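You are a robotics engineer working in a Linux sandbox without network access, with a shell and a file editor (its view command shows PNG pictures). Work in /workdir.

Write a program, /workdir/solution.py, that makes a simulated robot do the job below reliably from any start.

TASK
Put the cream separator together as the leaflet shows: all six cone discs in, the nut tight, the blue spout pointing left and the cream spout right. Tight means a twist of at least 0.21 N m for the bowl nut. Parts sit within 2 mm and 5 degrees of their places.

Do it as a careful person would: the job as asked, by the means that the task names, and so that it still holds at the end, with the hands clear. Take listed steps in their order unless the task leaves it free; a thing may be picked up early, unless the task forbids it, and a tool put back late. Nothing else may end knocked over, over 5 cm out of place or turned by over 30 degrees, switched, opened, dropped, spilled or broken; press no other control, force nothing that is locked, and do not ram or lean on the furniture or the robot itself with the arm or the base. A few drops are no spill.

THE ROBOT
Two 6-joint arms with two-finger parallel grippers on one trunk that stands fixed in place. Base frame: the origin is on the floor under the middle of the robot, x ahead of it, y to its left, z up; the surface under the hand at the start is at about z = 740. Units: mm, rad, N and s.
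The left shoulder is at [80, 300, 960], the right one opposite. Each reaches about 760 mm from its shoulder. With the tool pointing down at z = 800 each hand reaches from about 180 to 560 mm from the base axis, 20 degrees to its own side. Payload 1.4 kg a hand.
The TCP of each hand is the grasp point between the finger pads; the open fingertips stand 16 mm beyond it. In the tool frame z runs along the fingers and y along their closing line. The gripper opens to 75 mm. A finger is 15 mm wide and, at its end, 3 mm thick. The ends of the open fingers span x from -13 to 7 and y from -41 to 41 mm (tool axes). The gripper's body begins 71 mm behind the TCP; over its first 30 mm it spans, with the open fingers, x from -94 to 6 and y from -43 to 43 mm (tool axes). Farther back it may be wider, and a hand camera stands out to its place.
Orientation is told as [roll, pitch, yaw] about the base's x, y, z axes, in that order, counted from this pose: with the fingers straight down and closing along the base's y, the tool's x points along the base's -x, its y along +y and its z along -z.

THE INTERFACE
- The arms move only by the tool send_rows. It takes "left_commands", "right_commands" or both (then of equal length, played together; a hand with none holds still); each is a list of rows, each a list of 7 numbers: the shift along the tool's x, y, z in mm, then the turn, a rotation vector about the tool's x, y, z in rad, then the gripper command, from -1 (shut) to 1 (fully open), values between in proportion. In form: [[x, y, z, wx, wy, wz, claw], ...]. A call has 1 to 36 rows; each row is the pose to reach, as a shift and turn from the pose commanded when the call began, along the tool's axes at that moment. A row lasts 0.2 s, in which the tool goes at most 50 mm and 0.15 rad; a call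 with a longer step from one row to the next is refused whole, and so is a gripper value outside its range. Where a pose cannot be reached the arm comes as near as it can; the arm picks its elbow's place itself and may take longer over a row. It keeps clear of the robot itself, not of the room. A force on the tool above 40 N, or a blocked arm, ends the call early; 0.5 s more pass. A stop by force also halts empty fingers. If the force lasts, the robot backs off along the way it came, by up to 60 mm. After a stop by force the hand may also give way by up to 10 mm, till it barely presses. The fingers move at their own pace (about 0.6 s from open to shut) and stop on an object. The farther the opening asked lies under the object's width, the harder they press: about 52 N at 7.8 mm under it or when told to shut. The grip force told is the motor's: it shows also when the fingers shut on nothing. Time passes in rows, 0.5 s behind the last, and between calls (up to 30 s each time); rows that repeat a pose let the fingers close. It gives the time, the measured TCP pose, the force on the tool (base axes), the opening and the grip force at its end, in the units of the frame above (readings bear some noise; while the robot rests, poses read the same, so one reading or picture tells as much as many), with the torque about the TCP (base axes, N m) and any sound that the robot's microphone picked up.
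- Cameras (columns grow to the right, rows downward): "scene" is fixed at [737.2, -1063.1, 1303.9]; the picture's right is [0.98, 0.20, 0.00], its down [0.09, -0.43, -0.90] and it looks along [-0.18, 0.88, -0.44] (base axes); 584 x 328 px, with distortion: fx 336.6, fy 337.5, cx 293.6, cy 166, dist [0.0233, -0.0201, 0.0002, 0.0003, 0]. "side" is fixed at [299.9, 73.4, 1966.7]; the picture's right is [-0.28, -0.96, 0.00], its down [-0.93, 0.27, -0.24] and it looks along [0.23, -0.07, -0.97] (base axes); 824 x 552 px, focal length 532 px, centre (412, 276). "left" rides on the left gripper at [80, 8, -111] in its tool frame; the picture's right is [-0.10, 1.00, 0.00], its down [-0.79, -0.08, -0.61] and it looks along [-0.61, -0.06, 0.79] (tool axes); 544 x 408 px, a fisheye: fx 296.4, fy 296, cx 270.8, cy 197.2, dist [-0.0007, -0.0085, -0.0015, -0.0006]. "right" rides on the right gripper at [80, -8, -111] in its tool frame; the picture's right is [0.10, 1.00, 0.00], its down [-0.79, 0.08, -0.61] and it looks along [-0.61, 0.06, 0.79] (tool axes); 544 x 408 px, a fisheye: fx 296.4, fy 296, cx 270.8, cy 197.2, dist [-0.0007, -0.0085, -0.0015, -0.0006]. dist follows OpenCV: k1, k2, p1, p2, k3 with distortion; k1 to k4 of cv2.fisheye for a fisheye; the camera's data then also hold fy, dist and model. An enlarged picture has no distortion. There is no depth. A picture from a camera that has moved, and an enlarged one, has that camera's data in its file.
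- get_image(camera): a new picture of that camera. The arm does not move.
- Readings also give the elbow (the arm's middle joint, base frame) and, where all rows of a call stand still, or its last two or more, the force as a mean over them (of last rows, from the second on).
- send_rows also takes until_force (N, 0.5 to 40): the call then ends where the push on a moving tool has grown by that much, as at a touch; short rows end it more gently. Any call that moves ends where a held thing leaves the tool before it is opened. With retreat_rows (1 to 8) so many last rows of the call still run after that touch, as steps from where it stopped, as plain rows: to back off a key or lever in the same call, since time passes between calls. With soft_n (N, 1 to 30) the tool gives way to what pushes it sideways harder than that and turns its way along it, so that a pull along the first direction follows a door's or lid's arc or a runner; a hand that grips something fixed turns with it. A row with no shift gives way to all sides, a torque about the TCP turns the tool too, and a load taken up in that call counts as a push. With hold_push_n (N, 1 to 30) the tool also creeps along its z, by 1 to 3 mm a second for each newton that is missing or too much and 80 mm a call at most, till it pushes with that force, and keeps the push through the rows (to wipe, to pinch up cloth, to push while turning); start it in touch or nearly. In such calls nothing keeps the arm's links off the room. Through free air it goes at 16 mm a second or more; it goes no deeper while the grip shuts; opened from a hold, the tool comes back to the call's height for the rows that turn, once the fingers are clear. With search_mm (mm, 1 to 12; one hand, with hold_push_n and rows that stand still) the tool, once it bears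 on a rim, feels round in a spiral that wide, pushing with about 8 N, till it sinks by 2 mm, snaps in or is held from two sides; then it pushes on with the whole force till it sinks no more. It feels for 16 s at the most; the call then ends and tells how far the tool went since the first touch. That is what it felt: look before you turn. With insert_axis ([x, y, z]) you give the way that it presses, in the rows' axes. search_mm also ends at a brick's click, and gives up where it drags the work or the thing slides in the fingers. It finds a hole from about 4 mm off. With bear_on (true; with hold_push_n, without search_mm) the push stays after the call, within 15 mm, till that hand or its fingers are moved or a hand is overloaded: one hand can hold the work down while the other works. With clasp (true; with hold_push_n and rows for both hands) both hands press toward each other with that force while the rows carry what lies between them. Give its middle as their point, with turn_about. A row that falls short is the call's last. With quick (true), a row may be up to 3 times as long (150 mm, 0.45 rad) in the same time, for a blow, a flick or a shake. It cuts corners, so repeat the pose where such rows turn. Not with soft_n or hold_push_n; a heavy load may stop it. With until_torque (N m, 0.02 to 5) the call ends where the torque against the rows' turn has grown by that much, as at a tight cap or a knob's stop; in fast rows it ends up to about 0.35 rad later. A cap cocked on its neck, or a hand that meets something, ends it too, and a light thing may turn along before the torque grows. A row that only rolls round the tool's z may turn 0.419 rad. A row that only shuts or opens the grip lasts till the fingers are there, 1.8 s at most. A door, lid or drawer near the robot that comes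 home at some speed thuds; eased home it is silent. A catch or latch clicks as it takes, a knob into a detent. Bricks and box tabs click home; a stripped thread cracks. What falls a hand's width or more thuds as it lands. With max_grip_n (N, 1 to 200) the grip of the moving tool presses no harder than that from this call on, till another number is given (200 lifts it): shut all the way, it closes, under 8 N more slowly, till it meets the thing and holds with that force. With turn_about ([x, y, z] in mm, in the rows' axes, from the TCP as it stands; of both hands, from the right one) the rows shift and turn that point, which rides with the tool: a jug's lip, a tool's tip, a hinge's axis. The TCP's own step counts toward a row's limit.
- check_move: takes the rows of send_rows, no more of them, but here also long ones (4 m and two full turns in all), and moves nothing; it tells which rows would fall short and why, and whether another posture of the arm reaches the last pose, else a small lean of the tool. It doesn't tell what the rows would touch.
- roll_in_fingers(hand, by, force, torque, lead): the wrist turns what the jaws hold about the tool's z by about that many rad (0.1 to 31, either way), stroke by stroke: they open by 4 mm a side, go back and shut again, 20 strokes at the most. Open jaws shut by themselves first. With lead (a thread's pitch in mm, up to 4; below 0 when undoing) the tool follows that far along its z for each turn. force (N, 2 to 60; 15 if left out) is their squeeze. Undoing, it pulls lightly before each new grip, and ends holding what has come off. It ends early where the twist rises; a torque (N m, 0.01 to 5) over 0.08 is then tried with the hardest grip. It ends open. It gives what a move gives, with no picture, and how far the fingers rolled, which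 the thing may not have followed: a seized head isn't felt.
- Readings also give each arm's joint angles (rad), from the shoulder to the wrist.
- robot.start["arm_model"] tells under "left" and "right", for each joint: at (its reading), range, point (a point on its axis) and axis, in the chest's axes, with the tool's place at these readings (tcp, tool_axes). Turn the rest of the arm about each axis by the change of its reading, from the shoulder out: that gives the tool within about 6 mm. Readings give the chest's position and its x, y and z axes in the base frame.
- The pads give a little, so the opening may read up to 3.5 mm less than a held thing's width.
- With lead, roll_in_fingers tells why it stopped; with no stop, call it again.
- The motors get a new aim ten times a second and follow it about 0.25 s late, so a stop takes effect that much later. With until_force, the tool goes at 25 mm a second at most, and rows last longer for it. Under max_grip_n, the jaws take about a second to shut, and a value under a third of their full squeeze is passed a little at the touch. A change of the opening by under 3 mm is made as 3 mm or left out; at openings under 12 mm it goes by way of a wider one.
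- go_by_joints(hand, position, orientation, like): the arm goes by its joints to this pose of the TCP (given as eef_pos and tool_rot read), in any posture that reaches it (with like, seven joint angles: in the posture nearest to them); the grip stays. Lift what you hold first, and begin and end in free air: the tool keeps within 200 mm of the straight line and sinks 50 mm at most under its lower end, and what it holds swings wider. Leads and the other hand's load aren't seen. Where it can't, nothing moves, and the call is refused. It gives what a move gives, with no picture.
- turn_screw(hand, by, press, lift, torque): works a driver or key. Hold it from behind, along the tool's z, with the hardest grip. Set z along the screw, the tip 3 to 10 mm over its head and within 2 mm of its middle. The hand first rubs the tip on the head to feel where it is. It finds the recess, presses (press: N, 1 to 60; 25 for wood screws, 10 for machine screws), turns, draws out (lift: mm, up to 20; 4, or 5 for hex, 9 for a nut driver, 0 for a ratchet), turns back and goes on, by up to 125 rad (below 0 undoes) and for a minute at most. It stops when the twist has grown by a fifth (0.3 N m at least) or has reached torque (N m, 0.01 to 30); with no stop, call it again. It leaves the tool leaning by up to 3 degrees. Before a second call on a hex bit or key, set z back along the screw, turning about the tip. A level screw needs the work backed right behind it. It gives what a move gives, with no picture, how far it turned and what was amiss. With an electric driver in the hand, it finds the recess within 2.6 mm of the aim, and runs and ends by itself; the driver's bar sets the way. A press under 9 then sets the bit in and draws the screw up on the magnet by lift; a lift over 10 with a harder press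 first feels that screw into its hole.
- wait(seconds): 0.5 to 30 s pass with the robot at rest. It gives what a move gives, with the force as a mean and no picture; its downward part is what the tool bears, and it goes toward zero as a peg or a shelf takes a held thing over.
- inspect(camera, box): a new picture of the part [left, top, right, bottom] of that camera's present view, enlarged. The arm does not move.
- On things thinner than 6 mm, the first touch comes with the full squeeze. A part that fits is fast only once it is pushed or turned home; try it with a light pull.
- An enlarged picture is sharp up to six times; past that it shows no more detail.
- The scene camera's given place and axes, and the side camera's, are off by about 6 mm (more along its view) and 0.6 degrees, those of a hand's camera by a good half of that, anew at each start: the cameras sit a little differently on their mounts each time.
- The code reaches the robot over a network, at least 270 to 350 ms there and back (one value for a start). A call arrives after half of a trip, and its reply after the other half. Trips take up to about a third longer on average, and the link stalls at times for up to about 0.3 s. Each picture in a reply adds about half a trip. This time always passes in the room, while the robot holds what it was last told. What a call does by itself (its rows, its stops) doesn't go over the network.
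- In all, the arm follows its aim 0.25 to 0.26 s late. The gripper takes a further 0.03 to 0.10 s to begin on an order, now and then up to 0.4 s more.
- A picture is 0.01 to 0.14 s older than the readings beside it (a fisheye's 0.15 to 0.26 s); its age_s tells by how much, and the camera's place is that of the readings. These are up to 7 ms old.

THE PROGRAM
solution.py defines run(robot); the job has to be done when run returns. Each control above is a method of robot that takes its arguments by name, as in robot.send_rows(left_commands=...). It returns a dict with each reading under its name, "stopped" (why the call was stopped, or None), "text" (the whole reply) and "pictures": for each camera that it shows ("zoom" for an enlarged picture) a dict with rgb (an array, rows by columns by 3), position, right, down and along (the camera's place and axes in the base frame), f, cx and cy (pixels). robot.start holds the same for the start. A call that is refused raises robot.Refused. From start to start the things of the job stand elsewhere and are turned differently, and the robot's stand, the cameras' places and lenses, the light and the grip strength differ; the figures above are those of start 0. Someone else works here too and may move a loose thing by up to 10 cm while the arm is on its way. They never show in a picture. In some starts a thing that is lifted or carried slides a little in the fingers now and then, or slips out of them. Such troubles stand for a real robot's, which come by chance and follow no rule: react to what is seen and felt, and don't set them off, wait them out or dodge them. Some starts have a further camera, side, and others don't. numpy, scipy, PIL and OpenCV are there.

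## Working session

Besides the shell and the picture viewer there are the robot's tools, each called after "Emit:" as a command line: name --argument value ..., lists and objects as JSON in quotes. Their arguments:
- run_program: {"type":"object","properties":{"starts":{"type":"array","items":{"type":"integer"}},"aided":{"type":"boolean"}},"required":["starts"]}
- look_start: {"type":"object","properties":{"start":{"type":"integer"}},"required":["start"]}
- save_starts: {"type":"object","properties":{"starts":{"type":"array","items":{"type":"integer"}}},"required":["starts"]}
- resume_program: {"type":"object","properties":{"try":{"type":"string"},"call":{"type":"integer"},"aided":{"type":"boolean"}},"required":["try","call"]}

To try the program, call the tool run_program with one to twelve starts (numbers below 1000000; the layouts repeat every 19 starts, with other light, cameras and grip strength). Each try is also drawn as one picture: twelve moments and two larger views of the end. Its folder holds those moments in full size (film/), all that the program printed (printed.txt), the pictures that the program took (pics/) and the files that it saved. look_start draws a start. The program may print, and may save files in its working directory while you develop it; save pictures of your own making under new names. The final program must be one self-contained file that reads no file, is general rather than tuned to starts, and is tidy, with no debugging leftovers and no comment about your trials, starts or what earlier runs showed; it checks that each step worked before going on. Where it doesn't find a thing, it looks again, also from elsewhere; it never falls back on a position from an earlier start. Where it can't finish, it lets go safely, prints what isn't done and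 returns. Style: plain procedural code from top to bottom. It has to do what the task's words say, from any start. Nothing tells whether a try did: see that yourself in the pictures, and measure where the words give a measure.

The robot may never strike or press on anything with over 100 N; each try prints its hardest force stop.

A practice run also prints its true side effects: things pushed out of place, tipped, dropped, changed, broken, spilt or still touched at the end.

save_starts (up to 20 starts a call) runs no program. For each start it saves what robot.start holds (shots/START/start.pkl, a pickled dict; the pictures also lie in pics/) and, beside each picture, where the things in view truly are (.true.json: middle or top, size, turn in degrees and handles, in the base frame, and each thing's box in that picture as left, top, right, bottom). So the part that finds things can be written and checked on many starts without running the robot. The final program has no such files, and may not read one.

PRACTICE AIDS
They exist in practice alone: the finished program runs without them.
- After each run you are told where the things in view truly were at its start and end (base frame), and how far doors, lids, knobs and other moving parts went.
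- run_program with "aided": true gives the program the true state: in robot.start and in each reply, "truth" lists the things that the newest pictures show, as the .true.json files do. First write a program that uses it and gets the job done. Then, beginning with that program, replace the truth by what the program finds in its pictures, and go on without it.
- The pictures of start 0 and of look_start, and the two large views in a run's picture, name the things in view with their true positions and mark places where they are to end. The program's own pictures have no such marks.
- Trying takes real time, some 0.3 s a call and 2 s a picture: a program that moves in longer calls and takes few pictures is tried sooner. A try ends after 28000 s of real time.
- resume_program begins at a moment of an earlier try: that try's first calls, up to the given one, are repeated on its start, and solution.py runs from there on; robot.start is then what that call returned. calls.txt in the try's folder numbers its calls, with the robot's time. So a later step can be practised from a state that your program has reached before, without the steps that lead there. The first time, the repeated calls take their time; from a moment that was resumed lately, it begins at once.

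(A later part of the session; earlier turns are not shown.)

```bash
cd /workdir && sed -n 1821,2272p solution.py
```

```text
        set_grip(hand, 0, way.force)
    if holds(hand, name):
        believe(name, hand, inverse(tool_pose(hand)) @ part_pose(name), spread_of(1, 1, 1.5, 1))
        move(hand, raised(tool_pose(hand), 40), step=12)
        if not carry(hand, name, raised(step.end, 40)):
            return True
        move(hand, step.end, step=10, free=False)
        world.left_at[name] = part_pose(name)[:2, 3]
    del world.parts[name]
    set_grip(hand, way.opening)
    move(hand, tool_pose(hand) @ pose([0, 0, -40]), step=12)
    move(hand, drawn_in(hand, raised(tool_pose(hand), 50)))
    return True


def over_base(hand, name, yaw, height, aside=(0, 0)):
    """The tool's pose that has the held part on the spindle's line, slanted no more than the reach demands."""
    kind, T = kind_of(name), shifted(on_axis(height, yaw), [*aside, 0])
    for slant in np.arange(0, GRIP[kind].slant + 7 * DEG, DEG):
        tool = slanted(kind, T, inverse(local_pose(name)), slant)
        if joints_for(hand, tool)[1] > 7:
            break
    return tool


def wiggle(hand, tool, sideways, down):
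    """Presses the held part lightly down from where it is, and nudges it to all sides."""
    angles = 2.83 * (np.arange(18) // 2)
    forces = np.c_[sideways * np.cos(angles), sideways * np.sin(angles), np.full(18, -down)]
    follow(hand, [tool] * 20, np.vstack([forces, [(0, 0, -down)] * 2]))


def lower(hand, name, yaw, height):
    """Lowers the held part to a height on the spindle; False if it stays caught."""
    for sideways, down in ((0, 0), (1.5, 1.5), (2.5, 2), (3.5, 3)):
        if sideways:
            wiggle(hand, over_base(hand, name, yaw, foot_of(name)), sideways, down)
        move(hand, over_base(hand, name, yaw, height), step=9, free=False)
        if foot_of(name) < height + 6.5 or not holds(hand, name):
            return True
    return False


def opening_for(name):
    """How far off the spindle's line the middle of the rim lies that a part goes into."""
    if ORDER.index(name) <= ORDER.index('milk spout'):
        return np.zeros(2)
    return (part_pose(below(name)[0])[:3, 3] - on_axis(WAY_DOWN[name].seat)[:3, 3])[:2]


def line_up(hand, name, yaw, height, within=0.9):
    """Brings the held part over its place by sight."""
    for attempt in range(3):
        slacken(name, 1.3 * (1 + attempt), 1.8 * (1 + attempt))
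        seen = look_from_both(hand, name)
        goal = over_base(hand, name, yaw, height, opening_for(name))
        near = np.linalg.norm(difference(goal, tool_pose(hand))[:2]) < 4
        settle(hand, goal, within, 4)
        if near and seen:
            break


def thread_on(hand, name, yaws):
    """Lowers the held part over the spindle."""
    down = WAY_DOWN[name]
    for yaw in np.resize(yaws, 4):
        line_up(hand, name, yaw, down.arrival)
        move(hand, over_base(hand, name, yaw, down.hover), step=12)
        line_up(hand, name, yaw, down.hover, 0.7)
        if all(lower(hand, name, yaw, height) for height in down.gates):
            break
        move(hand, over_base(hand, name, yaw, down.arrival), step=12)
    ease_off(hand)


def poise(hand, name, yaw, aside=(0, 0)):
    """Brings the held part to just over its place in the part beneath it, or that much aside. The arm misses by
    much the same whenever it comes the same way, so each dip is aimed off by the mean miss so far."""
    def goal():
        return over_base(hand, name, yaw, WAY_DOWN[name].hover, opening_for(name) + aside)

    def on_line(within):
        error = difference(part_pose(name), goal() @ local_pose(name))
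        return np.linalg.norm(error[:2]) < within and error[2] < 3 and np.linalg.norm(error[3:]) < 1.2 * DEG

    lead, most = np.zeros(6), np.repeat([4, DEG], 3)
    for count in range(1, 13):
        dip(hand, nudged(goal(), lead))
        lead = np.clip(lead - difference(tool_pose(hand), goal()) / min(count, 3), -most, most)
        if count == 1 or on_line(0.4 + 0.03 * count):
            slacken(name, 0.5, 0.5)
            look_from_both(hand, name)
            if on_line(0.5 + 0.04 * count) or not holds(hand, name):
                return


def nest(hand, name, yaws):
    """Lowers the held part into the rim beneath it, aiming short, as the arm slides outward when it presses down.
    Feet and rims are not quite round, so a part that catches is lifted and tried turned by a few degrees."""
    down, outward = WAY_DOWN[name], (part_pose('base')[:3, 3] - shoulder(hand))[:2]
    for attempt, yaw in enumerate(np.resize(yaws, 9)):
        short = (1.2 if attempt or name == 'chamber' else 0.3) * outward / np.linalg.norm(outward)
        around = 0.5 * (attempt > 2) * np.array([np.cos(2.4 * attempt), np.sin(2.4 * attempt)])
        poise(hand, name, yaw, around - short)
        sink(hand, np.clip(foot_of(name) - down.seat + 0.5, 5, 15))
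        if foot_of(name) > down.seat + 1.5:
            sink(hand, 2.5)
        if foot_of(name) > down.seat + 2.5 and attempt > 1:
            wiggle(hand, over_base(hand, name, yaw, foot_of(name), opening_for(name)), 0.5, 0.8)
        slacken(name, 0.5, 0.7)
        if name != 'milk spout':
            loosen(below(name)[0], spread_of(0.4, 0, 0))
        look_from_both(hand, name)
        if foot_of(name) < down.seat + 2.5 or not holds(hand, name):
            return
        sink(hand, -8)


def gauge(hands, names):
    """How far off the first part's axis these hands see the last one sit; None if they don't both show."""
    found = []
    loosen(names[-1], spread_of(1, 0, 0))
    for hand in hands:
        picture = take_picture(hand, zoom_box(hand, names))
        if shows(picture, names[0]) and observe(picture, names[-1], CLEARLY_SEEN) >= CLEARLY_SEEN:
            found.append(offset_in(picture, names))
    return np.mean(found, 0) if found else None


def centre(hand):
    """The plays of the stacked parts add up, so the held can, once it sits, draws them toward the spindle's line:
    first the cream spout, then the chamber with the float in it."""
    start, weight = tool_pose(hand), np.array([0, 0, -WEIGHT['can']])
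    follow(hand, [start] * 3, np.linspace(0.3, 1, 3)[:, None] * weight)
    for names, beside, within in ((STACK[:2], 0, 1.1), (STACK, 0.4 * world.aside['float'], 0.65)):
        push, last = 0, np.zeros(3)
        for _ in range(18):
            offset = gauge([OTHER[hand]], ['base', *names])
            shift = np.zeros(3) if offset is None else -np.r_[offset + beside, 0]
            if np.linalg.norm(shift) < within:
                break
            push, last = (push + 0.3 if shift @ last > 0 else 0), shift
            goal = shifted(start, (tool_pose(hand) - start)[:3, 3] * [1, 1, 0] + shift)
            follow(hand, [goal], [weight + push * shift / np.linalg.norm(shift)])
    follow(hand, [tool_pose(hand)], [weight])


def set_on(hand, name):
    """Brings the held part over the spindle, lowers it and lets go; False if it doesn't get there."""
    turns = np.zeros(1) if name in POINTING else np.arange(96) * 3.75 * DEG
    costs = base_effort(hand, name, pose(axes=spin(2, turns)) @ inverse(local_pose(name)), obstacles(), spare=3)
    if not np.isfinite(costs).any():
        put_aside(hand, name)
        return False
    choices = [np.flatnonzero((np.arange(len(turns)) - costs.argmin()) % 6 == k) for k in (0, 2, 4, 1, 5, 3)]
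    yaws = [POINTING.get(name, 0) + turns[c[costs[c].argmin()]] for c in choices if np.isfinite(costs[c]).any()]
    if not carry(hand, name, over_base(hand, name, yaws[0], WAY_DOWN[name].arrival)):
        return False
    if kind_of(name) in ON_SPINDLE:
        thread_on(hand, name, yaws)
    else:
        line_up(hand, name, yaws[0], WAY_DOWN[name].arrival, 1.2)
        if name == 'float':
            poise(hand, name, yaws[0])
        else:
            nest(hand, name, yaws)
    if name == 'can' and holds(hand, name) and foot_of(name) < WAY_DOWN[name].seat + 2.5:
        centre(hand)
    let_go(hand, name)
    return True


def ring_shows(hand):
    """Whether the ring's black shows round the foot of the spindle."""
    picture = take_picture(hand, zoom_box(hand, ['base']))
    observe(picture, 'base', SEEN)
    x, y = pixels_of(picture, carry_points(inverse(eye_pose(picture)) @ seated('ring'), circle(34.5, 3.5, 48))).T
    darkest = cv2.erode(cv2.blur(picture['rgb'], (3, 3)).max(2), np.ones((5, 5), np.uint8))
    return np.mean(picture['free'][y, x] & (darkest[y, x] < 0.55 * np.median(picture['rgb']))) > 0.35


def find_tube(name):
    """Looks down on a spout whose tube hasn't shown yet."""
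    place = part_pose(name)[:3, 3] + [0, 0, 70]
    for hand in sorted(SIDE, key=lambda hand: np.linalg.norm(shoulder(hand) - place)):
        if name not in world.tube_seen:
            park(OTHER[hand])
            travel(hand, view_of(hand, place), 75)
            look(hand, name, wide=True)


def measure(hand, name):
    """Measures what isn't settled by a part's sitting: a spout's turn, the float's place in the chamber, and, with
    the can on, how far the stack's top stands off the spindle's line."""
    if name in POINTING:
        find_tube(name)
    elif name == 'float':
        offset = gauge([hand], ['chamber', name])
        if offset is None:
            del world.parts[name]
        else:
            world.aside[name] = offset
    elif name == 'can':
        offset = gauge(SIDE, ['base', *STACK])
        if offset is not None:
            world.aside[name] = max(1.4 * offset, offset + world.aside['float'], key=np.linalg.norm)


def check_seat(hand, name, T):
    """Looks where a part that was let go at T has come to rest on the base; it is forgotten if it isn't there."""
    seat, T = WAY_DOWN[name].seat, inverse(part_pose('base')) @ T
    fall, play = max(0, T[2, 3] - seat), 0.7 if kind_of(name) in ON_SPINDLE else 2
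    unsure = 0.2 if name == 'float' else 1.5
    world.tube_seen.discard(name)
    for other in below(name) if play > 1 else []:
        loosen(other, spread_of(0.7, 0, 0, 0.5))
    believe(name, 'base', pose([0, 0, seat], spin(2, yaw_of(T))), spread_of(play, unsure, unsure, 3))
    if name in ('ring', 'float'):
        travel(hand, view_of(hand, on_axis(seat + 20)[:3, 3]), 75)
    elif play > 1:
        park(hand)
    if name == 'ring':
        if not ring_shows(hand):
            del world.parts[name]
        return
    if not look_from_both(hand, name):
        believe(name, 'base', pose([0, 0, seat + fall / 2 + 5], spin(2, yaw_of(T))), spread_of(3, fall / 2 + 8, 5, 5))
        if not look_from_both(hand, name) or name in DISCS and foot_of(name) < seat - 2.5:
            del world.parts[name]
            return
    if name != 'nut' and np.isfinite(miss(name)):
        pin(name, seat)
        measure(hand, name)


def miss(name):
    """How far a part is off its place, in shares of what is allowed; infinite if it doesn't sit on the base."""
    if name not in world.parts or world.parts[name].on != 'base':
        return np.inf
    T, seat = local_pose(name), WAY_DOWN[name].seat
    if T[2, 3] - seat > (5 if name == 'float' else 2.4) or lean_of(T) > (6 if name in DISCS else 3.5) * DEG:
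        return np.inf
    return max(np.linalg.norm(world.aside[name]) / 2, abs(wrap(yaw_of(T) - POINTING.get(name, yaw_of(T)))) / (5 * DEG))


def view_of(hand, point):
    """A pose, clear of all things, from which the hand's camera looks down on a point, past the fingers."""
    way = point - shoulder(hand)
    heading = np.arctan2(way[1], way[0])
    axes = tool_axes(38 * DEG, heading)
    nearest = pose(point + spin(2, heading) @ [-220, 0, 140] - axes @ CAMERA_ON_HAND, axes)
    tries = np.array([drawn_in(hand, raised(nearest, height)) for height in range(0, 200, 20)])
    return tries[np.argmax(np.minimum(20, gap(tries, np.vstack(hand_balls(hand, 75)), obstacles())))]


def nut_tool(foot, heading):
    return on_axis(foot + 1.5, heading) @ grip_pose('nut', 75 * DEG)


def widest_swing(hand):
    """The headings, clockwise, through which a hand can best carry the nut round."""
    headings = np.arange(140, -141, -5) * DEG
    tools = nut_tool(NUT_DOWN, headings)
    costs = effort(hand, 'nut', tools, raised(tools, 20), on_axis(NUT_DOWN), obstacles('nut'))
    costs[np.abs(joints_for(hand, tools)[0][:, 4]) > 56 * DEG] = np.inf
    for count in range(26, 7, -1):
        sums = np.convolve(np.minimum(costs, 1e3), np.ones(count), 'valid')
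        first = np.argmin(sums)
        if costs[first:first + count].max() < 3:
            return headings[first:first + count]
    return headings[:0]


def tighten():
    """Screws the nut down stroke by stroke, till it stands on the hood and twice in a row stops the hand's turn."""
    swings = {hand: widest_swing(hand) for hand in SIDE}
    hand = max(SIDE, key=lambda hand: len(swings[hand]))
    arm, swing = world.arms[hand], swings[hand]
    if not len(swing):
        return False
    park(OTHER[hand])
    foot, stops, gripped = foot_of('nut'), 0, False
    for stroke in range(50):
        if gripped:
            heading = np.arctan2(*tool_pose(hand)[1::-1, 2])
            headings = np.linspace(heading, swing[0], 3 + int(abs(swing[0] - heading) / 0.13))
            follow(hand, nut_tool(foot, np.r_[headings[1:], swing[0]]), free=True)
        else:
            reset_lead(arm)
            travel(hand, drawn_in(hand, nut_tool(foot + 25, swing[len(swing) // 2])), 50)
            look_from_both(hand, 'nut')
            foot = foot_of('nut')
            move(hand, nut_tool(foot + 16, swing[0]))
            look_from_both(hand, 'nut')
            move(hand, nut_tool(foot, swing[0]), step=10)
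        settle(hand, nut_tool(foot, swing[0]))
        set_grip(hand, 0, 30)
        gripped, push = holds(hand, 'nut'), np.tile([0, 0, -1.5 if stroke < 3 else -0.3], (len(swing), 1))
        free = gripped and follow(hand, nut_tool(foot, swing[1:]), push, until_torque=0.3)
        turned = swing[0] - np.arctan2(*tool_pose(hand)[1::-1, 2])
        gripped = holds(hand, 'nut') and abs(tool_pose(hand)[2, 3] - nut_tool(foot, 0)[2, 3]) < 5
        ease_off(hand)
        set_grip(hand, 50)
        foot = max(NUT_DOWN, foot - THREAD * turned / (2 * np.pi))
        believe('nut', 'base', pose([0, 0, foot]), spread_of(0.3, 1.5, 0.5))
        if not gripped:
            move(hand, raised(tool_pose(hand), 25), step=12, free=False)
        elif not free or stroke % 4 == 3:
            look_from_both(hand, 'nut')
            foot = foot_of('nut')
        stops = stops + 1 if gripped and not free and foot < NUT_DOWN + 1.5 else 0
        if stops == 2:
            break
    move(hand, raised(tool_pose(hand), 25), step=12)
    return stops == 2


# ---------------------------------------------------------------- the job

# Where a hand goes to look over the bench: x, y toward its own side, z, tilt and heading toward its own side.
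FIRST_VIEWS = [(350, 330, 1030, 12, 15), (340, 230, 1030, 18, -35), (360, 300, 1020, 36, -12)]
OTHER_VIEWS = [(430, 380, 1050, 25, 25), (440, 180, 1080, 30, -30), (300, 150, 1000, 8, -40)]

# The share of the allowed miss that passes at the first attempt; later steps may still add to it.
GOOD_ENOUGH = {'float': 0.6, 'can': 0.8}


def lookout(hand, x, y, z, tilt, heading):
    return pose([x, y * SIDE[hand], z], tool_axes(tilt * DEG, heading * DEG * SIDE[hand]))


def survey(views):
    pictures = []
    for hand in SIDE:
        park(OTHER[hand])
        for view in views:
            travel(hand, lookout(hand, *view), 75)
            pictures.append(mask_hand(take_picture(hand)))
    return pictures


def close_views(place):
    pictures = []
    for hand in SIDE:
        park(OTHER[hand])
        travel(hand, view_of(hand, np.r_[place, TABLE + 40]), 75)
        pictures.append(mask_hand(take_picture(hand)))
    return pictures


def first_look():
    """Finds how the cameras sit, the base and the parts; False if the base shows from nowhere."""
    pictures = []
    for hand, arm in world.arms.items():
        pictures.append(dict(world.robot.start['pictures'][hand], hand=hand, stance=stance(), opening=arm.opening))
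        observe_fingers(pictures[-1])
        anchor(hand)
    for views in (FIRST_VIEWS, OTHER_VIEWS):
        for hand in SIDE:
            for view in views:
                move(hand, lookout(hand, *view))
                pictures.append(take_picture(hand))
            observe_fingers(pictures[-len(views)])
            move(hand, parking(hand))
        pictures = [mask_hand(picture) for picture in pictures]
        if find_base(pictures):
            break
    else:
        return False
    find_missing(pictures)
    note_fixtures()
    discs = sorted((world.parts[name] for name in DISCS if name in world.parts), key=lambda part: part.T[0, 3])
    for name, part in zip(DISCS, discs):
        world.parts[name], world.slots[name] = part, part.slot
    return True


def find_again(name):
    """Looks over the bench anew, where any part may have been moved, and at last on the base, if this part left the
    fingers near it."""
    for views in (FIRST_VIEWS, OTHER_VIEWS):
        pictures = survey(views)
        known = {other: part_pose(other) for other, part in world.parts.items() if part.on is None and other != 'base'}
        for other in known:
            loosen(other, spread_of(2, 0, 0, 2))
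            borne_out(pictures, other)
        if name in world.left_at and kind_of(name) in FALLEN:
            find_fallen(pictures + close_views(world.left_at[name]), name)
        find_missing(pictures)
        for other in known.keys() - world.parts.keys():
            believe(other, None, known[other], spread_of(3, 0.5, 0.3, 2))
        if name in world.parts:
            return True
    if name in world.left_at and np.linalg.norm(world.left_at[name] - seated(name)[:2, 3]) < 120:
        park('left')
        travel('right', view_of('right', seated(name)[:3, 3]))
        check_seat('right', name, seated(name))
    return name in world.parts


def make_ready(name):
    """Finds a part, and shifts it on the bench till a hand can take it straight to the base; gives that step."""
    for _ in range(12):
        if name not in world.parts and not find_again(name) or miss(name) < 0.45:
            return None
        if world.parts[name].on is None and has_fallen(part_pose(name)):
            if not set_upright(name):
                return None
            continue
        if name in POINTING and world.parts[name].on is None:
            find_tube(name)
        step = plan(name)
        if step is None:
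            if world.parts[name].on == 'base' or not draw_near(name):
                return None
        elif step.spot is None:
            return step
        elif take(step.hand, name, step.grip):
            set_down(step.hand, name, step.spot)
    return None


def install(name):
    """Gets one part into its place, and sets it anew if it is near the limits of what is allowed."""
    for attempt in range(7):
        step = make_ready(name)
        if step and take(step.hand, name, step.grip) and set_on(step.hand, name):
            check_seat(step.hand, name, part_pose(name))
        if not step or miss(name) < min(1, GOOD_ENOUGH.get(name, 0.45) + 0.07 * attempt):
            break
    return np.isfinite(miss(name)) and (name != 'nut' or tighten())


def run(robot):
    start_belief(robot)
    left_to_do = list(ORDER)
    try:
        found = first_look()
        while found and left_to_do and install(left_to_do[0]):
            if left_to_do.pop(0) == 'nut':
                # The last parts are brought within reach before the spouts' tubes stand in the way.
                for name in ('chamber', 'float', 'can'):
                    make_ready(name)
    except Exception as trouble:
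        print('Cannot go on:', repr(trouble))
    for hand in SIDE:
        if held_by(hand):
            put_aside(hand, held_by(hand))
        if 'base' in world.parts:
            park(hand)
    amiss = [name for name in ORDER if name in left_to_do or miss(name) > 1]
    print('Not done: ' + ', '.join(amiss) if amiss else 'The separator is put together.')
```

Emit:
run_program --starts '[183,185,186,189,190,191,193,197]' --aided false

```text
start 183: the program ran to its end; ended at 1999 s after 757 calls; force stops 0; side effects: none; picture: runs/063_start183/film.png
truly, at the start (base frame, mm): sealing ring middle [445.0, 375.0, 762.0], turned -89.0 degrees; cone disc middle [448.0, 287.0, 769.0], turned -89.0 degrees; cone disc middle [450.0, 199.0, 769.0], turned -89.0 degrees; cone disc middle [452.0, 111.0, 769.0], turned -89.0 degrees; cone disc middle [535.0, 377.0, 769.0], turned -89.0 degrees; cone disc middle [537.0, 289.0, 769.0], turned -89.0 degrees; cone disc middle [540.0, 201.0, 769.0], turned -89.0 degrees; necked disc middle [542.0, 113.0, 778.0], turned -89.0 degrees; bowl hood middle [534.0, -31.0, 773.0], turned 47.0 degrees; milk spout middle [711.0, 224.0, 770.0], turned -100.0 degrees; cream spout middle [499.0, -287.0, 761.0], turned -92.0 degrees; float chamber middle [787.0, -141.0, 768.0], turned 139.0 degrees; float middle [522.0, -534.0, 752.0], turned 151.0 degrees; milk can middle [745.0, -393.0, 783.0], turned 37.0 degrees; bowl nut middle [448.0, -149.0, 746.0], turned 48.0 degrees; peg board middle [494.0, 244.0, 760.0], turned -89.0 degrees
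truly, at the end (base frame, mm): sealing ring middle [645.0, -50.0, 850.0], turned -156.0 degrees; cone disc middle [645.0, -50.0, 871.0], turned -133.0 degrees; cone disc middle [645.0, -50.0, 867.0], turned -125.0 degrees; cone disc middle [645.0, -50.0, 863.0], turned -103.0 degrees; cone disc middle [645.0, -50.0, 883.0], turned -100.0 degrees; cone disc middle [645.0, -50.0, 879.0], turned -111.0 degrees; cone disc middle [645.0, -50.0, 875.0], turned -111.0 degrees; necked disc middle [645.0, -50.0, 896.0], turned -107.0 degrees; milk spout middle [643.0, -12.0, 870.0], turned 92.0 degrees; cream spout middle [645.0, -85.0, 897.0], turned -90.0 degrees; float chamber middle [645.0, -48.0, 940.0], turned 179.0 degrees; float middle [644.0, -49.0, 950.0], turned -154.0 degrees; milk can middle [645.0, -48.0, 1003.0], turned 75.0 degrees; bowl nut middle [645.0, -50.0, 925.0], turned 128.0 degrees; peg board middle [493.0, 244.0, 760.0], turned -89.0 degrees
truly, parts that move: separator crank turns from 0 (shut) to 360 (open) degrees: -0 at the start, -0 to -0 on the way, -0 at the end
The hood has left the fingers.
The hood has left the fingers.
The separator is put together.

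start 185: the program ran to its end; ended at 1671 s after 625 calls; force stops 0; side effects: none; picture: runs/063_start185/film.png
truly, at the start (base frame, mm): sealing ring middle [399.0, 332.0, 762.0], turned -88.0 degrees; cone disc middle [403.0, 244.0, 769.0], turned -88.0 degrees; cone disc middle [406.0, 156.0, 769.0], turned -88.0 degrees; cone disc middle [409.0, 68.0, 769.0], turned -88.0 degrees; cone disc middle [489.0, 335.0, 769.0], turned -88.0 degrees; cone disc middle [493.0, 247.0, 769.0], turned -88.0 degrees; cone disc middle [496.0, 159.0, 769.0], turned -88.0 degrees; necked disc middle [499.0, 71.0, 778.0], turned -88.0 degrees; bowl hood middle [490.0, -63.0, 773.0], turned -156.0 degrees; milk spout middle [640.0, 56.0, 770.0], turned -89.0 degrees; cream spout middle [461.0, -297.0, 761.0], turned -95.0 degrees; float chamber middle [653.0, -261.0, 768.0], turned 20.0 degrees; float middle [366.0, -479.0, 752.0], turned -73.0 degrees; milk can middle [586.0, -554.0, 783.0], turned 12.0 degrees; bowl nut middle [483.0, -146.0, 746.0], turned -9.0 degrees; peg board middle [449.0, 202.0, 760.0], turned -88.0 degrees
truly, at the end (base frame, mm): sealing ring middle [595.0, -100.0, 850.0], turned -90.0 degrees; cone disc middle [595.0, -100.0, 867.0], turned -125.0 degrees; cone disc middle [595.0, -100.0, 863.0], turned -138.0 degrees; cone disc middle [595.0, -100.0, 871.0], turned -115.0 degrees; cone disc middle [595.0, -100.0, 875.0], turned -115.0 degrees; cone disc middle [595.0, -100.0, 882.0], turned -118.0 degrees; cone disc middle [595.0, -100.0, 878.0], turned -133.0 degrees; necked disc middle [595.0, -100.0, 895.0], turned -102.0 degrees; bowl hood middle [595.0, -100.0, 885.0], turned -147.0 degrees; milk spout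 middle [594.0, -63.0, 870.0], turned 91.0 degrees; cream spout middle [595.0, -137.0, 897.0], turned -89.0 degrees; float chamber middle [595.0, -100.0, 940.0], turned 21.0 degrees; float middle [595.0, -100.0, 950.0], turned -27.0 degrees; milk can middle [595.0, -100.0, 1003.0], turned 60.0 degrees; bowl nut middle [595.0, -100.0, 925.0], turned 120.0 degrees; peg board middle [449.0, 202.0, 760.0], turned -88.0 degrees
truly, parts that move: separator crank turns from 0 (shut) to 360 (open) degrees: -0 at the start, -0 to -0 on the way, -0 at the end
The separator is put together.

start 186: the program ran to its end; ended at 1652 s after 586 calls; force stops 0; side effects: sep milk on the floor; picture: runs/063_start186/film.png
truly, at the start (base frame, mm): sealing ring middle [471.0, 361.0, 762.0], turned -93.0 degrees; cone disc middle [466.0, 273.0, 769.0], turned -93.0 degrees; cone disc middle [462.0, 186.0, 769.0], turned -93.0 degrees; cone disc middle [458.0, 98.0, 769.0], turned -93.0 degrees; cone disc middle [561.0, 357.0, 769.0], turned -93.0 degrees; cone disc middle [556.0, 269.0, 769.0], turned -93.0 degrees; cone disc middle [552.0, 181.0, 769.0], turned -93.0 degrees; necked disc middle [548.0, 93.0, 778.0], turned -93.0 degrees; bowl hood middle [467.0, -4.0, 773.0], turned -101.0 degrees; milk spout middle [704.0, 206.0, 770.0], turned -108.0 degrees; cream spout middle [500.0, -237.0, 761.0], turned -90.0 degrees; float chamber middle [706.0, -194.0, 768.0], turned 79.0 degrees; float middle [478.0, -410.0, 752.0], turned -14.0 degrees; milk can middle [744.0, -400.0, 783.0], turned 98.0 degrees; bowl nut middle [529.0, -99.0, 746.0], turned -150.0 degrees; peg board middle [509.0, 227.0, 760.0], turned -93.0 degrees
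truly, at the end (base frame, mm): sealing ring middle [644.0, -50.0, 850.0], turned -162.0 degrees; cone disc middle [644.0, -50.0, 871.0], turned -146.0 degrees; cone disc middle [644.0, -50.0, 867.0], turned -123.0 degrees; cone disc middle [644.0, -50.0, 863.0], turned -90.0 degrees; cone disc middle [645.0, -50.0, 882.0], turned -111.0 degrees; cone disc middle [645.0, -50.0, 878.0], turned -135.0 degrees; cone disc middle [645.0, -50.0, 875.0], turned -113.0 degrees; necked disc middle [645.0, -50.0, 895.0], turned -88.0 degrees; bowl hood middle [645.0, -50.0, 885.0], turned -128.0 degrees; milk spout middle [469.0, -11.0, 46.0], turned -7.0 degrees; cream spout middle [500.0, -237.0, 761.0], turned -90.0 degrees; float chamber middle [706.0, -194.0, 768.0], turned 79.0 degrees; float middle [478.0, -410.0, 752.0], turned -14.0 degrees; milk can middle [744.0, -400.0, 783.0], turned 98.0 degrees; bowl nut middle [645.0, -50.0, 925.0], turned -7.0 degrees; peg board middle [509.0, 227.0, 760.0], turned -93.0 degrees
truly, parts that move: separator crank turns from 0 (shut) to 360 (open) degrees: -0 at the start, -0 to -0 on the way, -0 at the end
The hood has left the fingers.
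The milk spout has left the fingers.
The milk spout has left the fingers.
The milk spout has left the fingers.
Not done: milk spout, cream spout, chamber, float, can

start 189: the program ran to its end; ended at 1693 s after 674 calls; force stops 0; side effects: none; picture: runs/063_start189/film.png
truly, at the start (base frame, mm): sealing ring middle [416.0, 337.0, 762.0], turned -84.0 degrees; cone disc middle [425.0, 250.0, 769.0], turned -84.0 degrees; cone disc middle [434.0, 162.0, 769.0], turned -84.0 degrees; cone disc middle [442.0, 75.0, 769.0], turned -84.0 degrees; cone disc middle [506.0, 346.0, 769.0], turned -84.0 degrees; cone disc middle [514.0, 259.0, 769.0], turned -84.0 degrees; cone disc middle [523.0, 171.0, 769.0], turned -84.0 degrees; necked disc middle [532.0, 84.0, 778.0], turned -84.0 degrees; bowl hood middle [487.0, -72.0, 773.0], turned -28.0 degrees; milk spout middle [660.0, 46.0, 770.0], turned -87.0 degrees; cream spout middle [425.0, -314.0, 761.0], turned -92.0 degrees; float chamber middle [739.0, -239.0, 768.0], turned -20.0 degrees; float middle [430.0, -468.0, 752.0], turned 76.0 degrees; milk can middle [721.0, -487.0, 783.0], turned -80.0 degrees; bowl nut middle [480.0, -169.0, 746.0], turned 69.0 degrees; peg board middle [474.0, 211.0, 760.0], turned -84.0 degrees
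truly, at the end (base frame, mm): sealing ring middle [594.0, -100.0, 850.0], turned -166.0 degrees; cone disc middle [595.0, -100.0, 863.0], turned -137.0 degrees; cone disc middle [595.0, -100.0, 867.0], turned -131.0 degrees; cone disc middle [595.0, -100.0, 871.0], turned -111.0 degrees; cone disc middle [595.0, -100.0, 875.0], turned -99.0 degrees; cone disc middle [595.0, -100.0, 878.0], turned -140.0 degrees; cone disc middle [595.0, -100.0, 882.0], turned -82.0 degrees; necked disc middle [595.0, -100.0, 895.0], turned -105.0 degrees; milk spout middle [596.0, -62.0, 870.0], turned 91.0 degrees; cream spout middle [596.0, -136.0, 897.0], turned -89.0 degrees; float chamber middle [595.0, -99.0, 940.0], turned -24.0 degrees; float middle [595.0, -99.0, 950.0], turned 126.0 degrees; milk can middle [595.0, -99.0, 1003.0], turned -35.0 degrees; peg board middle [474.0, 211.0, 760.0], turned -84.0 degrees
truly, parts that move: separator crank turns from 0 (shut) to 360 (open) degrees: -0 at the start, -0 to -0 on the way, -0 at the end
The separator is put together.

start 190: the program ran to its end; ended at 1551 s after 611 calls; force stops 0; side effects: none; picture: runs/063_start190/film.png
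truly, at the start (base frame, mm): sealing ring middle [395.0, 323.0, 762.0], turned -91.0 degrees; cone disc middle [394.0, 235.0, 769.0], turned -91.0 degrees; cone disc middle [393.0, 147.0, 769.0], turned -91.0 degrees; cone disc middle [392.0, 59.0, 769.0], turned -91.0 degrees; cone disc middle [485.0, 322.0, 769.0], turned -91.0 degrees; cone disc middle [484.0, 234.0, 769.0], turned -91.0 degrees; cone disc middle [483.0, 146.0, 769.0], turned -91.0 degrees; necked disc middle [482.0, 58.0, 778.0], turned -91.0 degrees; bowl hood middle [479.0, -68.0, 773.0], turned -83.0 degrees; milk spout middle [646.0, 53.0, 770.0], turned 117.0 degrees; cream spout middle [436.0, -312.0, 761.0], turned -96.0 degrees; float chamber middle [648.0, -283.0, 768.0], turned 103.0 degrees; float middle [526.0, -559.0, 752.0], turned -35.0 degrees; milk can middle [707.0, -496.0, 783.0], turned -154.0 degrees; bowl nut middle [395.0, -79.0, 746.0], turned -22.0 degrees; peg board middle [439.0, 191.0, 760.0], turned -91.0 degrees
truly, at the end (base frame, mm): sealing ring middle [596.0, -100.0, 850.0], turned -166.0 degrees; cone disc middle [595.0, -100.0, 871.0], turned -134.0 degrees; cone disc middle [595.0, -100.0, 867.0], turned -128.0 degrees; cone disc middle [595.0, -100.0, 863.0], turned -110.0 degrees; cone disc middle [595.0, -101.0, 882.0], turned -111.0 degrees; cone disc middle [595.0, -100.0, 878.0], turned -132.0 degrees; cone disc middle [595.0, -100.0, 875.0], turned -143.0 degrees; necked disc middle [595.0, -100.0, 895.0], turned -109.0 degrees; bowl hood middle [595.0, -101.0, 885.0], turned -87.0 degrees; milk spout middle [596.0, -63.0, 870.0], turned 90.0 degrees; cream spout middle [596.0, -137.0, 897.0], turned -89.0 degrees; float chamber middle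 [595.0, -100.0, 940.0], turned 117.0 degrees; float middle [595.0, -101.0, 950.0], turned 11.0 degrees; milk can middle [595.0, -100.0, 1003.0], turned -111.0 degrees; bowl nut middle [595.0, -100.0, 925.0], turned 46.0 degrees; peg board middle [439.0, 191.0, 760.0], turned -91.0 degrees
truly, parts that move: separator crank turns from 0 (shut) to 360 (open) degrees: -0 at the start, -0 to -0 on the way, -0 at the end
The separator is put together.

start 191: the program ran to its end; ended at 1826 s after 708 calls; force stops 4, the hardest at 40 N; side effects: none; picture: runs/063_start191/film.png
truly, at the start (base frame, mm): sealing ring middle [478.0, 301.0, 762.0], turned -96.0 degrees; cone disc middle [469.0, 213.0, 769.0], turned -96.0 degrees; cone disc middle [461.0, 125.0, 769.0], turned -96.0 degrees; cone disc middle [452.0, 38.0, 769.0], turned -96.0 degrees; cone disc middle [568.0, 292.0, 769.0], turned -96.0 degrees; cone disc middle [559.0, 204.0, 769.0], turned -96.0 degrees; cone disc middle [550.0, 117.0, 769.0], turned -96.0 degrees; necked disc middle [541.0, 29.0, 778.0], turned -96.0 degrees; bowl hood middle [502.0, -100.0, 773.0], turned -138.0 degrees; milk spout middle [705.0, 67.0, 770.0], turned 84.0 degrees; cream spout middle [554.0, -289.0, 761.0], turned -96.0 degrees; float chamber middle [805.0, -247.0, 768.0], turned 73.0 degrees; float middle [515.0, -559.0, 752.0], turned 7.0 degrees; milk can middle [701.0, -527.0, 783.0], turned 81.0 degrees; bowl nut middle [409.0, -176.0, 746.0], turned -9.0 degrees; peg board middle [510.0, 165.0, 760.0], turned -96.0 degrees
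truly, at the end (base frame, mm): sealing ring middle [645.0, -150.0, 850.0], turned 180.0 degrees; cone disc middle [645.0, -150.0, 871.0], turned -135.0 degrees; cone disc middle [645.0, -150.0, 867.0], turned -144.0 degrees; cone disc middle [645.0, -150.0, 863.0], turned -128.0 degrees; cone disc middle [645.0, -150.0, 883.0], turned -115.0 degrees; cone disc middle [645.0, -150.0, 879.0], turned -115.0 degrees; cone disc middle [645.0, -150.0, 875.0], turned -144.0 degrees; necked disc middle [645.0, -150.0, 895.0], turned -115.0 degrees; bowl hood middle [645.0, -150.0, 885.0], turned -147.0 degrees; milk spout middle [646.0, -112.0, 870.0], turned 90.0 degrees; cream spout middle [647.0, -186.0, 897.0], turned -88.0 degrees; float chamber middle [646.0, -150.0, 940.0], turned 116.0 degrees; float middle [646.0, -149.0, 950.0], turned 54.0 degrees; milk can middle [646.0, -150.0, 1003.0], turned 121.0 degrees; bowl nut middle [645.0, -150.0, 925.0], turned 68.0 degrees; peg board middle [510.0, 165.0, 760.0], turned -96.0 degrees
truly, parts that move: separator crank turns from 0 (shut) to 360 (open) degrees: -0 at the start, -0 to -0 on the way, -0 at the end
The separator is put together.

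start 193: the program ran to its end; ended at 2132 s after 851 calls; force stops 0; side effects: none; picture: runs/063_start193/film.png
truly, at the start (base frame, mm): sealing ring middle [409.0, 363.0, 762.0], turned -86.0 degrees; cone disc middle [416.0, 275.0, 769.0], turned -86.0 degrees; cone disc middle [422.0, 187.0, 769.0], turned -86.0 degrees; cone disc middle [428.0, 100.0, 769.0], turned -86.0 degrees; cone disc middle [499.0, 369.0, 769.0], turned -86.0 degrees; cone disc middle [505.0, 281.0, 769.0], turned -86.0 degrees; cone disc middle [511.0, 194.0, 769.0], turned -86.0 degrees; necked disc middle [518.0, 106.0, 778.0], turned -86.0 degrees; bowl hood middle [747.0, 32.0, 773.0], turned -108.0 degrees; milk spout middle [642.0, 317.0, 770.0], turned 87.0 degrees; cream spout middle [495.0, -137.0, 761.0], turned -97.0 degrees; float chamber middle [711.0, -96.0, 768.0], turned -179.0 degrees; float middle [461.0, -381.0, 752.0], turned -82.0 degrees; milk can middle [661.0, -392.0, 783.0], turned 113.0 degrees; bowl nut middle [437.0, 22.0, 746.0], turned -150.0 degrees; peg board middle [463.0, 234.0, 760.0], turned -86.0 degrees
truly, at the end (base frame, mm): sealing ring middle [595.0, -1.0, 850.0], turned -163.0 degrees; cone disc middle [595.0, 0.0, 863.0], turned -56.0 degrees; cone disc middle [595.0, 0.0, 867.0], turned -124.0 degrees; cone disc middle [595.0, 0.0, 871.0], turned -104.0 degrees; cone disc middle [595.0, 0.0, 875.0], turned -113.0 degrees; cone disc middle [595.0, 0.0, 878.0], turned -33.0 degrees; cone disc middle [595.0, 0.0, 882.0], turned -115.0 degrees; necked disc middle [595.0, 0.0, 895.0], turned -93.0 degrees; bowl hood middle [595.0, 0.0, 885.0], turned -98.0 degrees; milk spout middle [596.0, 37.0, 870.0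], turned 91.0 degrees; cream spout middle [596.0, -37.0, 897.0], turned -89.0 degrees; float chamber middle [595.0, 0.0, 940.0], turned -177.0 degrees; float middle [594.0, 0.0, 950.0], turned -39.0 degrees; milk can middle [595.0, 0.0, 1003.0], turned 150.0 degrees; peg board middle [463.0, 234.0, 760.0], turned -86.0 degrees
truly, parts that move: separator crank turns from 0 (shut) to 360 (open) degrees: -0 at the start, -0.1 to -0 on the way, -0.1 at the end
The separator is put together.

start 197: the program ran to its end; ended at 301 s after 99 calls; force stops 0; side effects: none; picture: runs/063_start197/film.png
truly, at the start (base frame, mm): sealing ring middle [450.0, 340.0, 762.0], turned -92.0 degrees; cone disc middle [448.0, 252.0, 769.0], turned -92.0 degrees; cone disc middle [445.0, 164.0, 769.0], turned -92.0 degrees; cone disc middle [442.0, 76.0, 769.0], turned -92.0 degrees; cone disc middle [540.0, 337.0, 769.0], turned -92.0 degrees; cone disc middle [538.0, 249.0, 769.0], turned -92.0 degrees; cone disc middle [535.0, 161.0, 769.0], turned -92.0 degrees; necked disc middle [532.0, 73.0, 778.0], turned -92.0 degrees; bowl hood middle [491.0, -71.0, 773.0], turned 93.0 degrees; milk spout middle [719.0, 139.0, 770.0], turned -21.0 degrees; cream spout middle [490.0, -244.0, 761.0], turned -77.0 degrees; float chamber middle [713.0, -163.0, 768.0], turned 143.0 degrees; float middle [457.0, -412.0, 752.0], turned -147.0 degrees; milk can middle [730.0, -448.0, 783.0], turned 102.0 degrees; bowl nut middle [421.0, -34.0, 746.0], turned -98.0 degrees; peg board middle [491.0, 206.0, 760.0], turned -92.0 degrees
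truly, at the end (base frame, mm): sealing ring middle [642.0, -45.0, 853.0], turned -164.0 degrees; cone disc middle [448.0, 252.0, 769.0], turned -92.0 degrees; cone disc middle [445.0, 164.0, 769.0], turned -92.0 degrees; cone disc middle [645.0, -50.0, 865.0], turned -142.0 degrees; cone disc middle [540.0, 337.0, 769.0], turned -92.0 degrees; cone disc middle [538.0, 249.0, 769.0], turned -92.0 degrees; cone disc middle [535.0, 161.0, 769.0], turned -92.0 degrees; necked disc middle [532.0, 73.0, 778.0], turned -92.0 degrees; bowl hood middle [491.0, -71.0, 773.0], turned 93.0 degrees; milk spout middle [719.0, 139.0, 770.0], turned -21.0 degrees; cream spout middle [490.0, -244.0, 761.0], turned -77.0 degrees; float chamber middle [713.0, -163.0, 768.0], turned 143.0 degrees; float middle [457.0, -412.0, 752.0], turned -147.0 degrees; milk can middle [730.0, -448.0, 783.0], turned 102.0 degrees; bowl nut middle [421.0, -34.0, 746.0], turned -98.0 degrees; peg board middle [491.0, 206.0, 760.0], turned -92.0 degrees
truly, parts that move: separator crank turns from 0 (shut) to 360 (open) degrees: -0 at the start, -0 to -0 on the way, -0 at the end
The disc has left the fingers.
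Not done: disc 1, disc 2, disc 3, disc 4, disc 5, disc 6, necked disc, hood, nut, milk spout, cream spout, chamber, float, can
```

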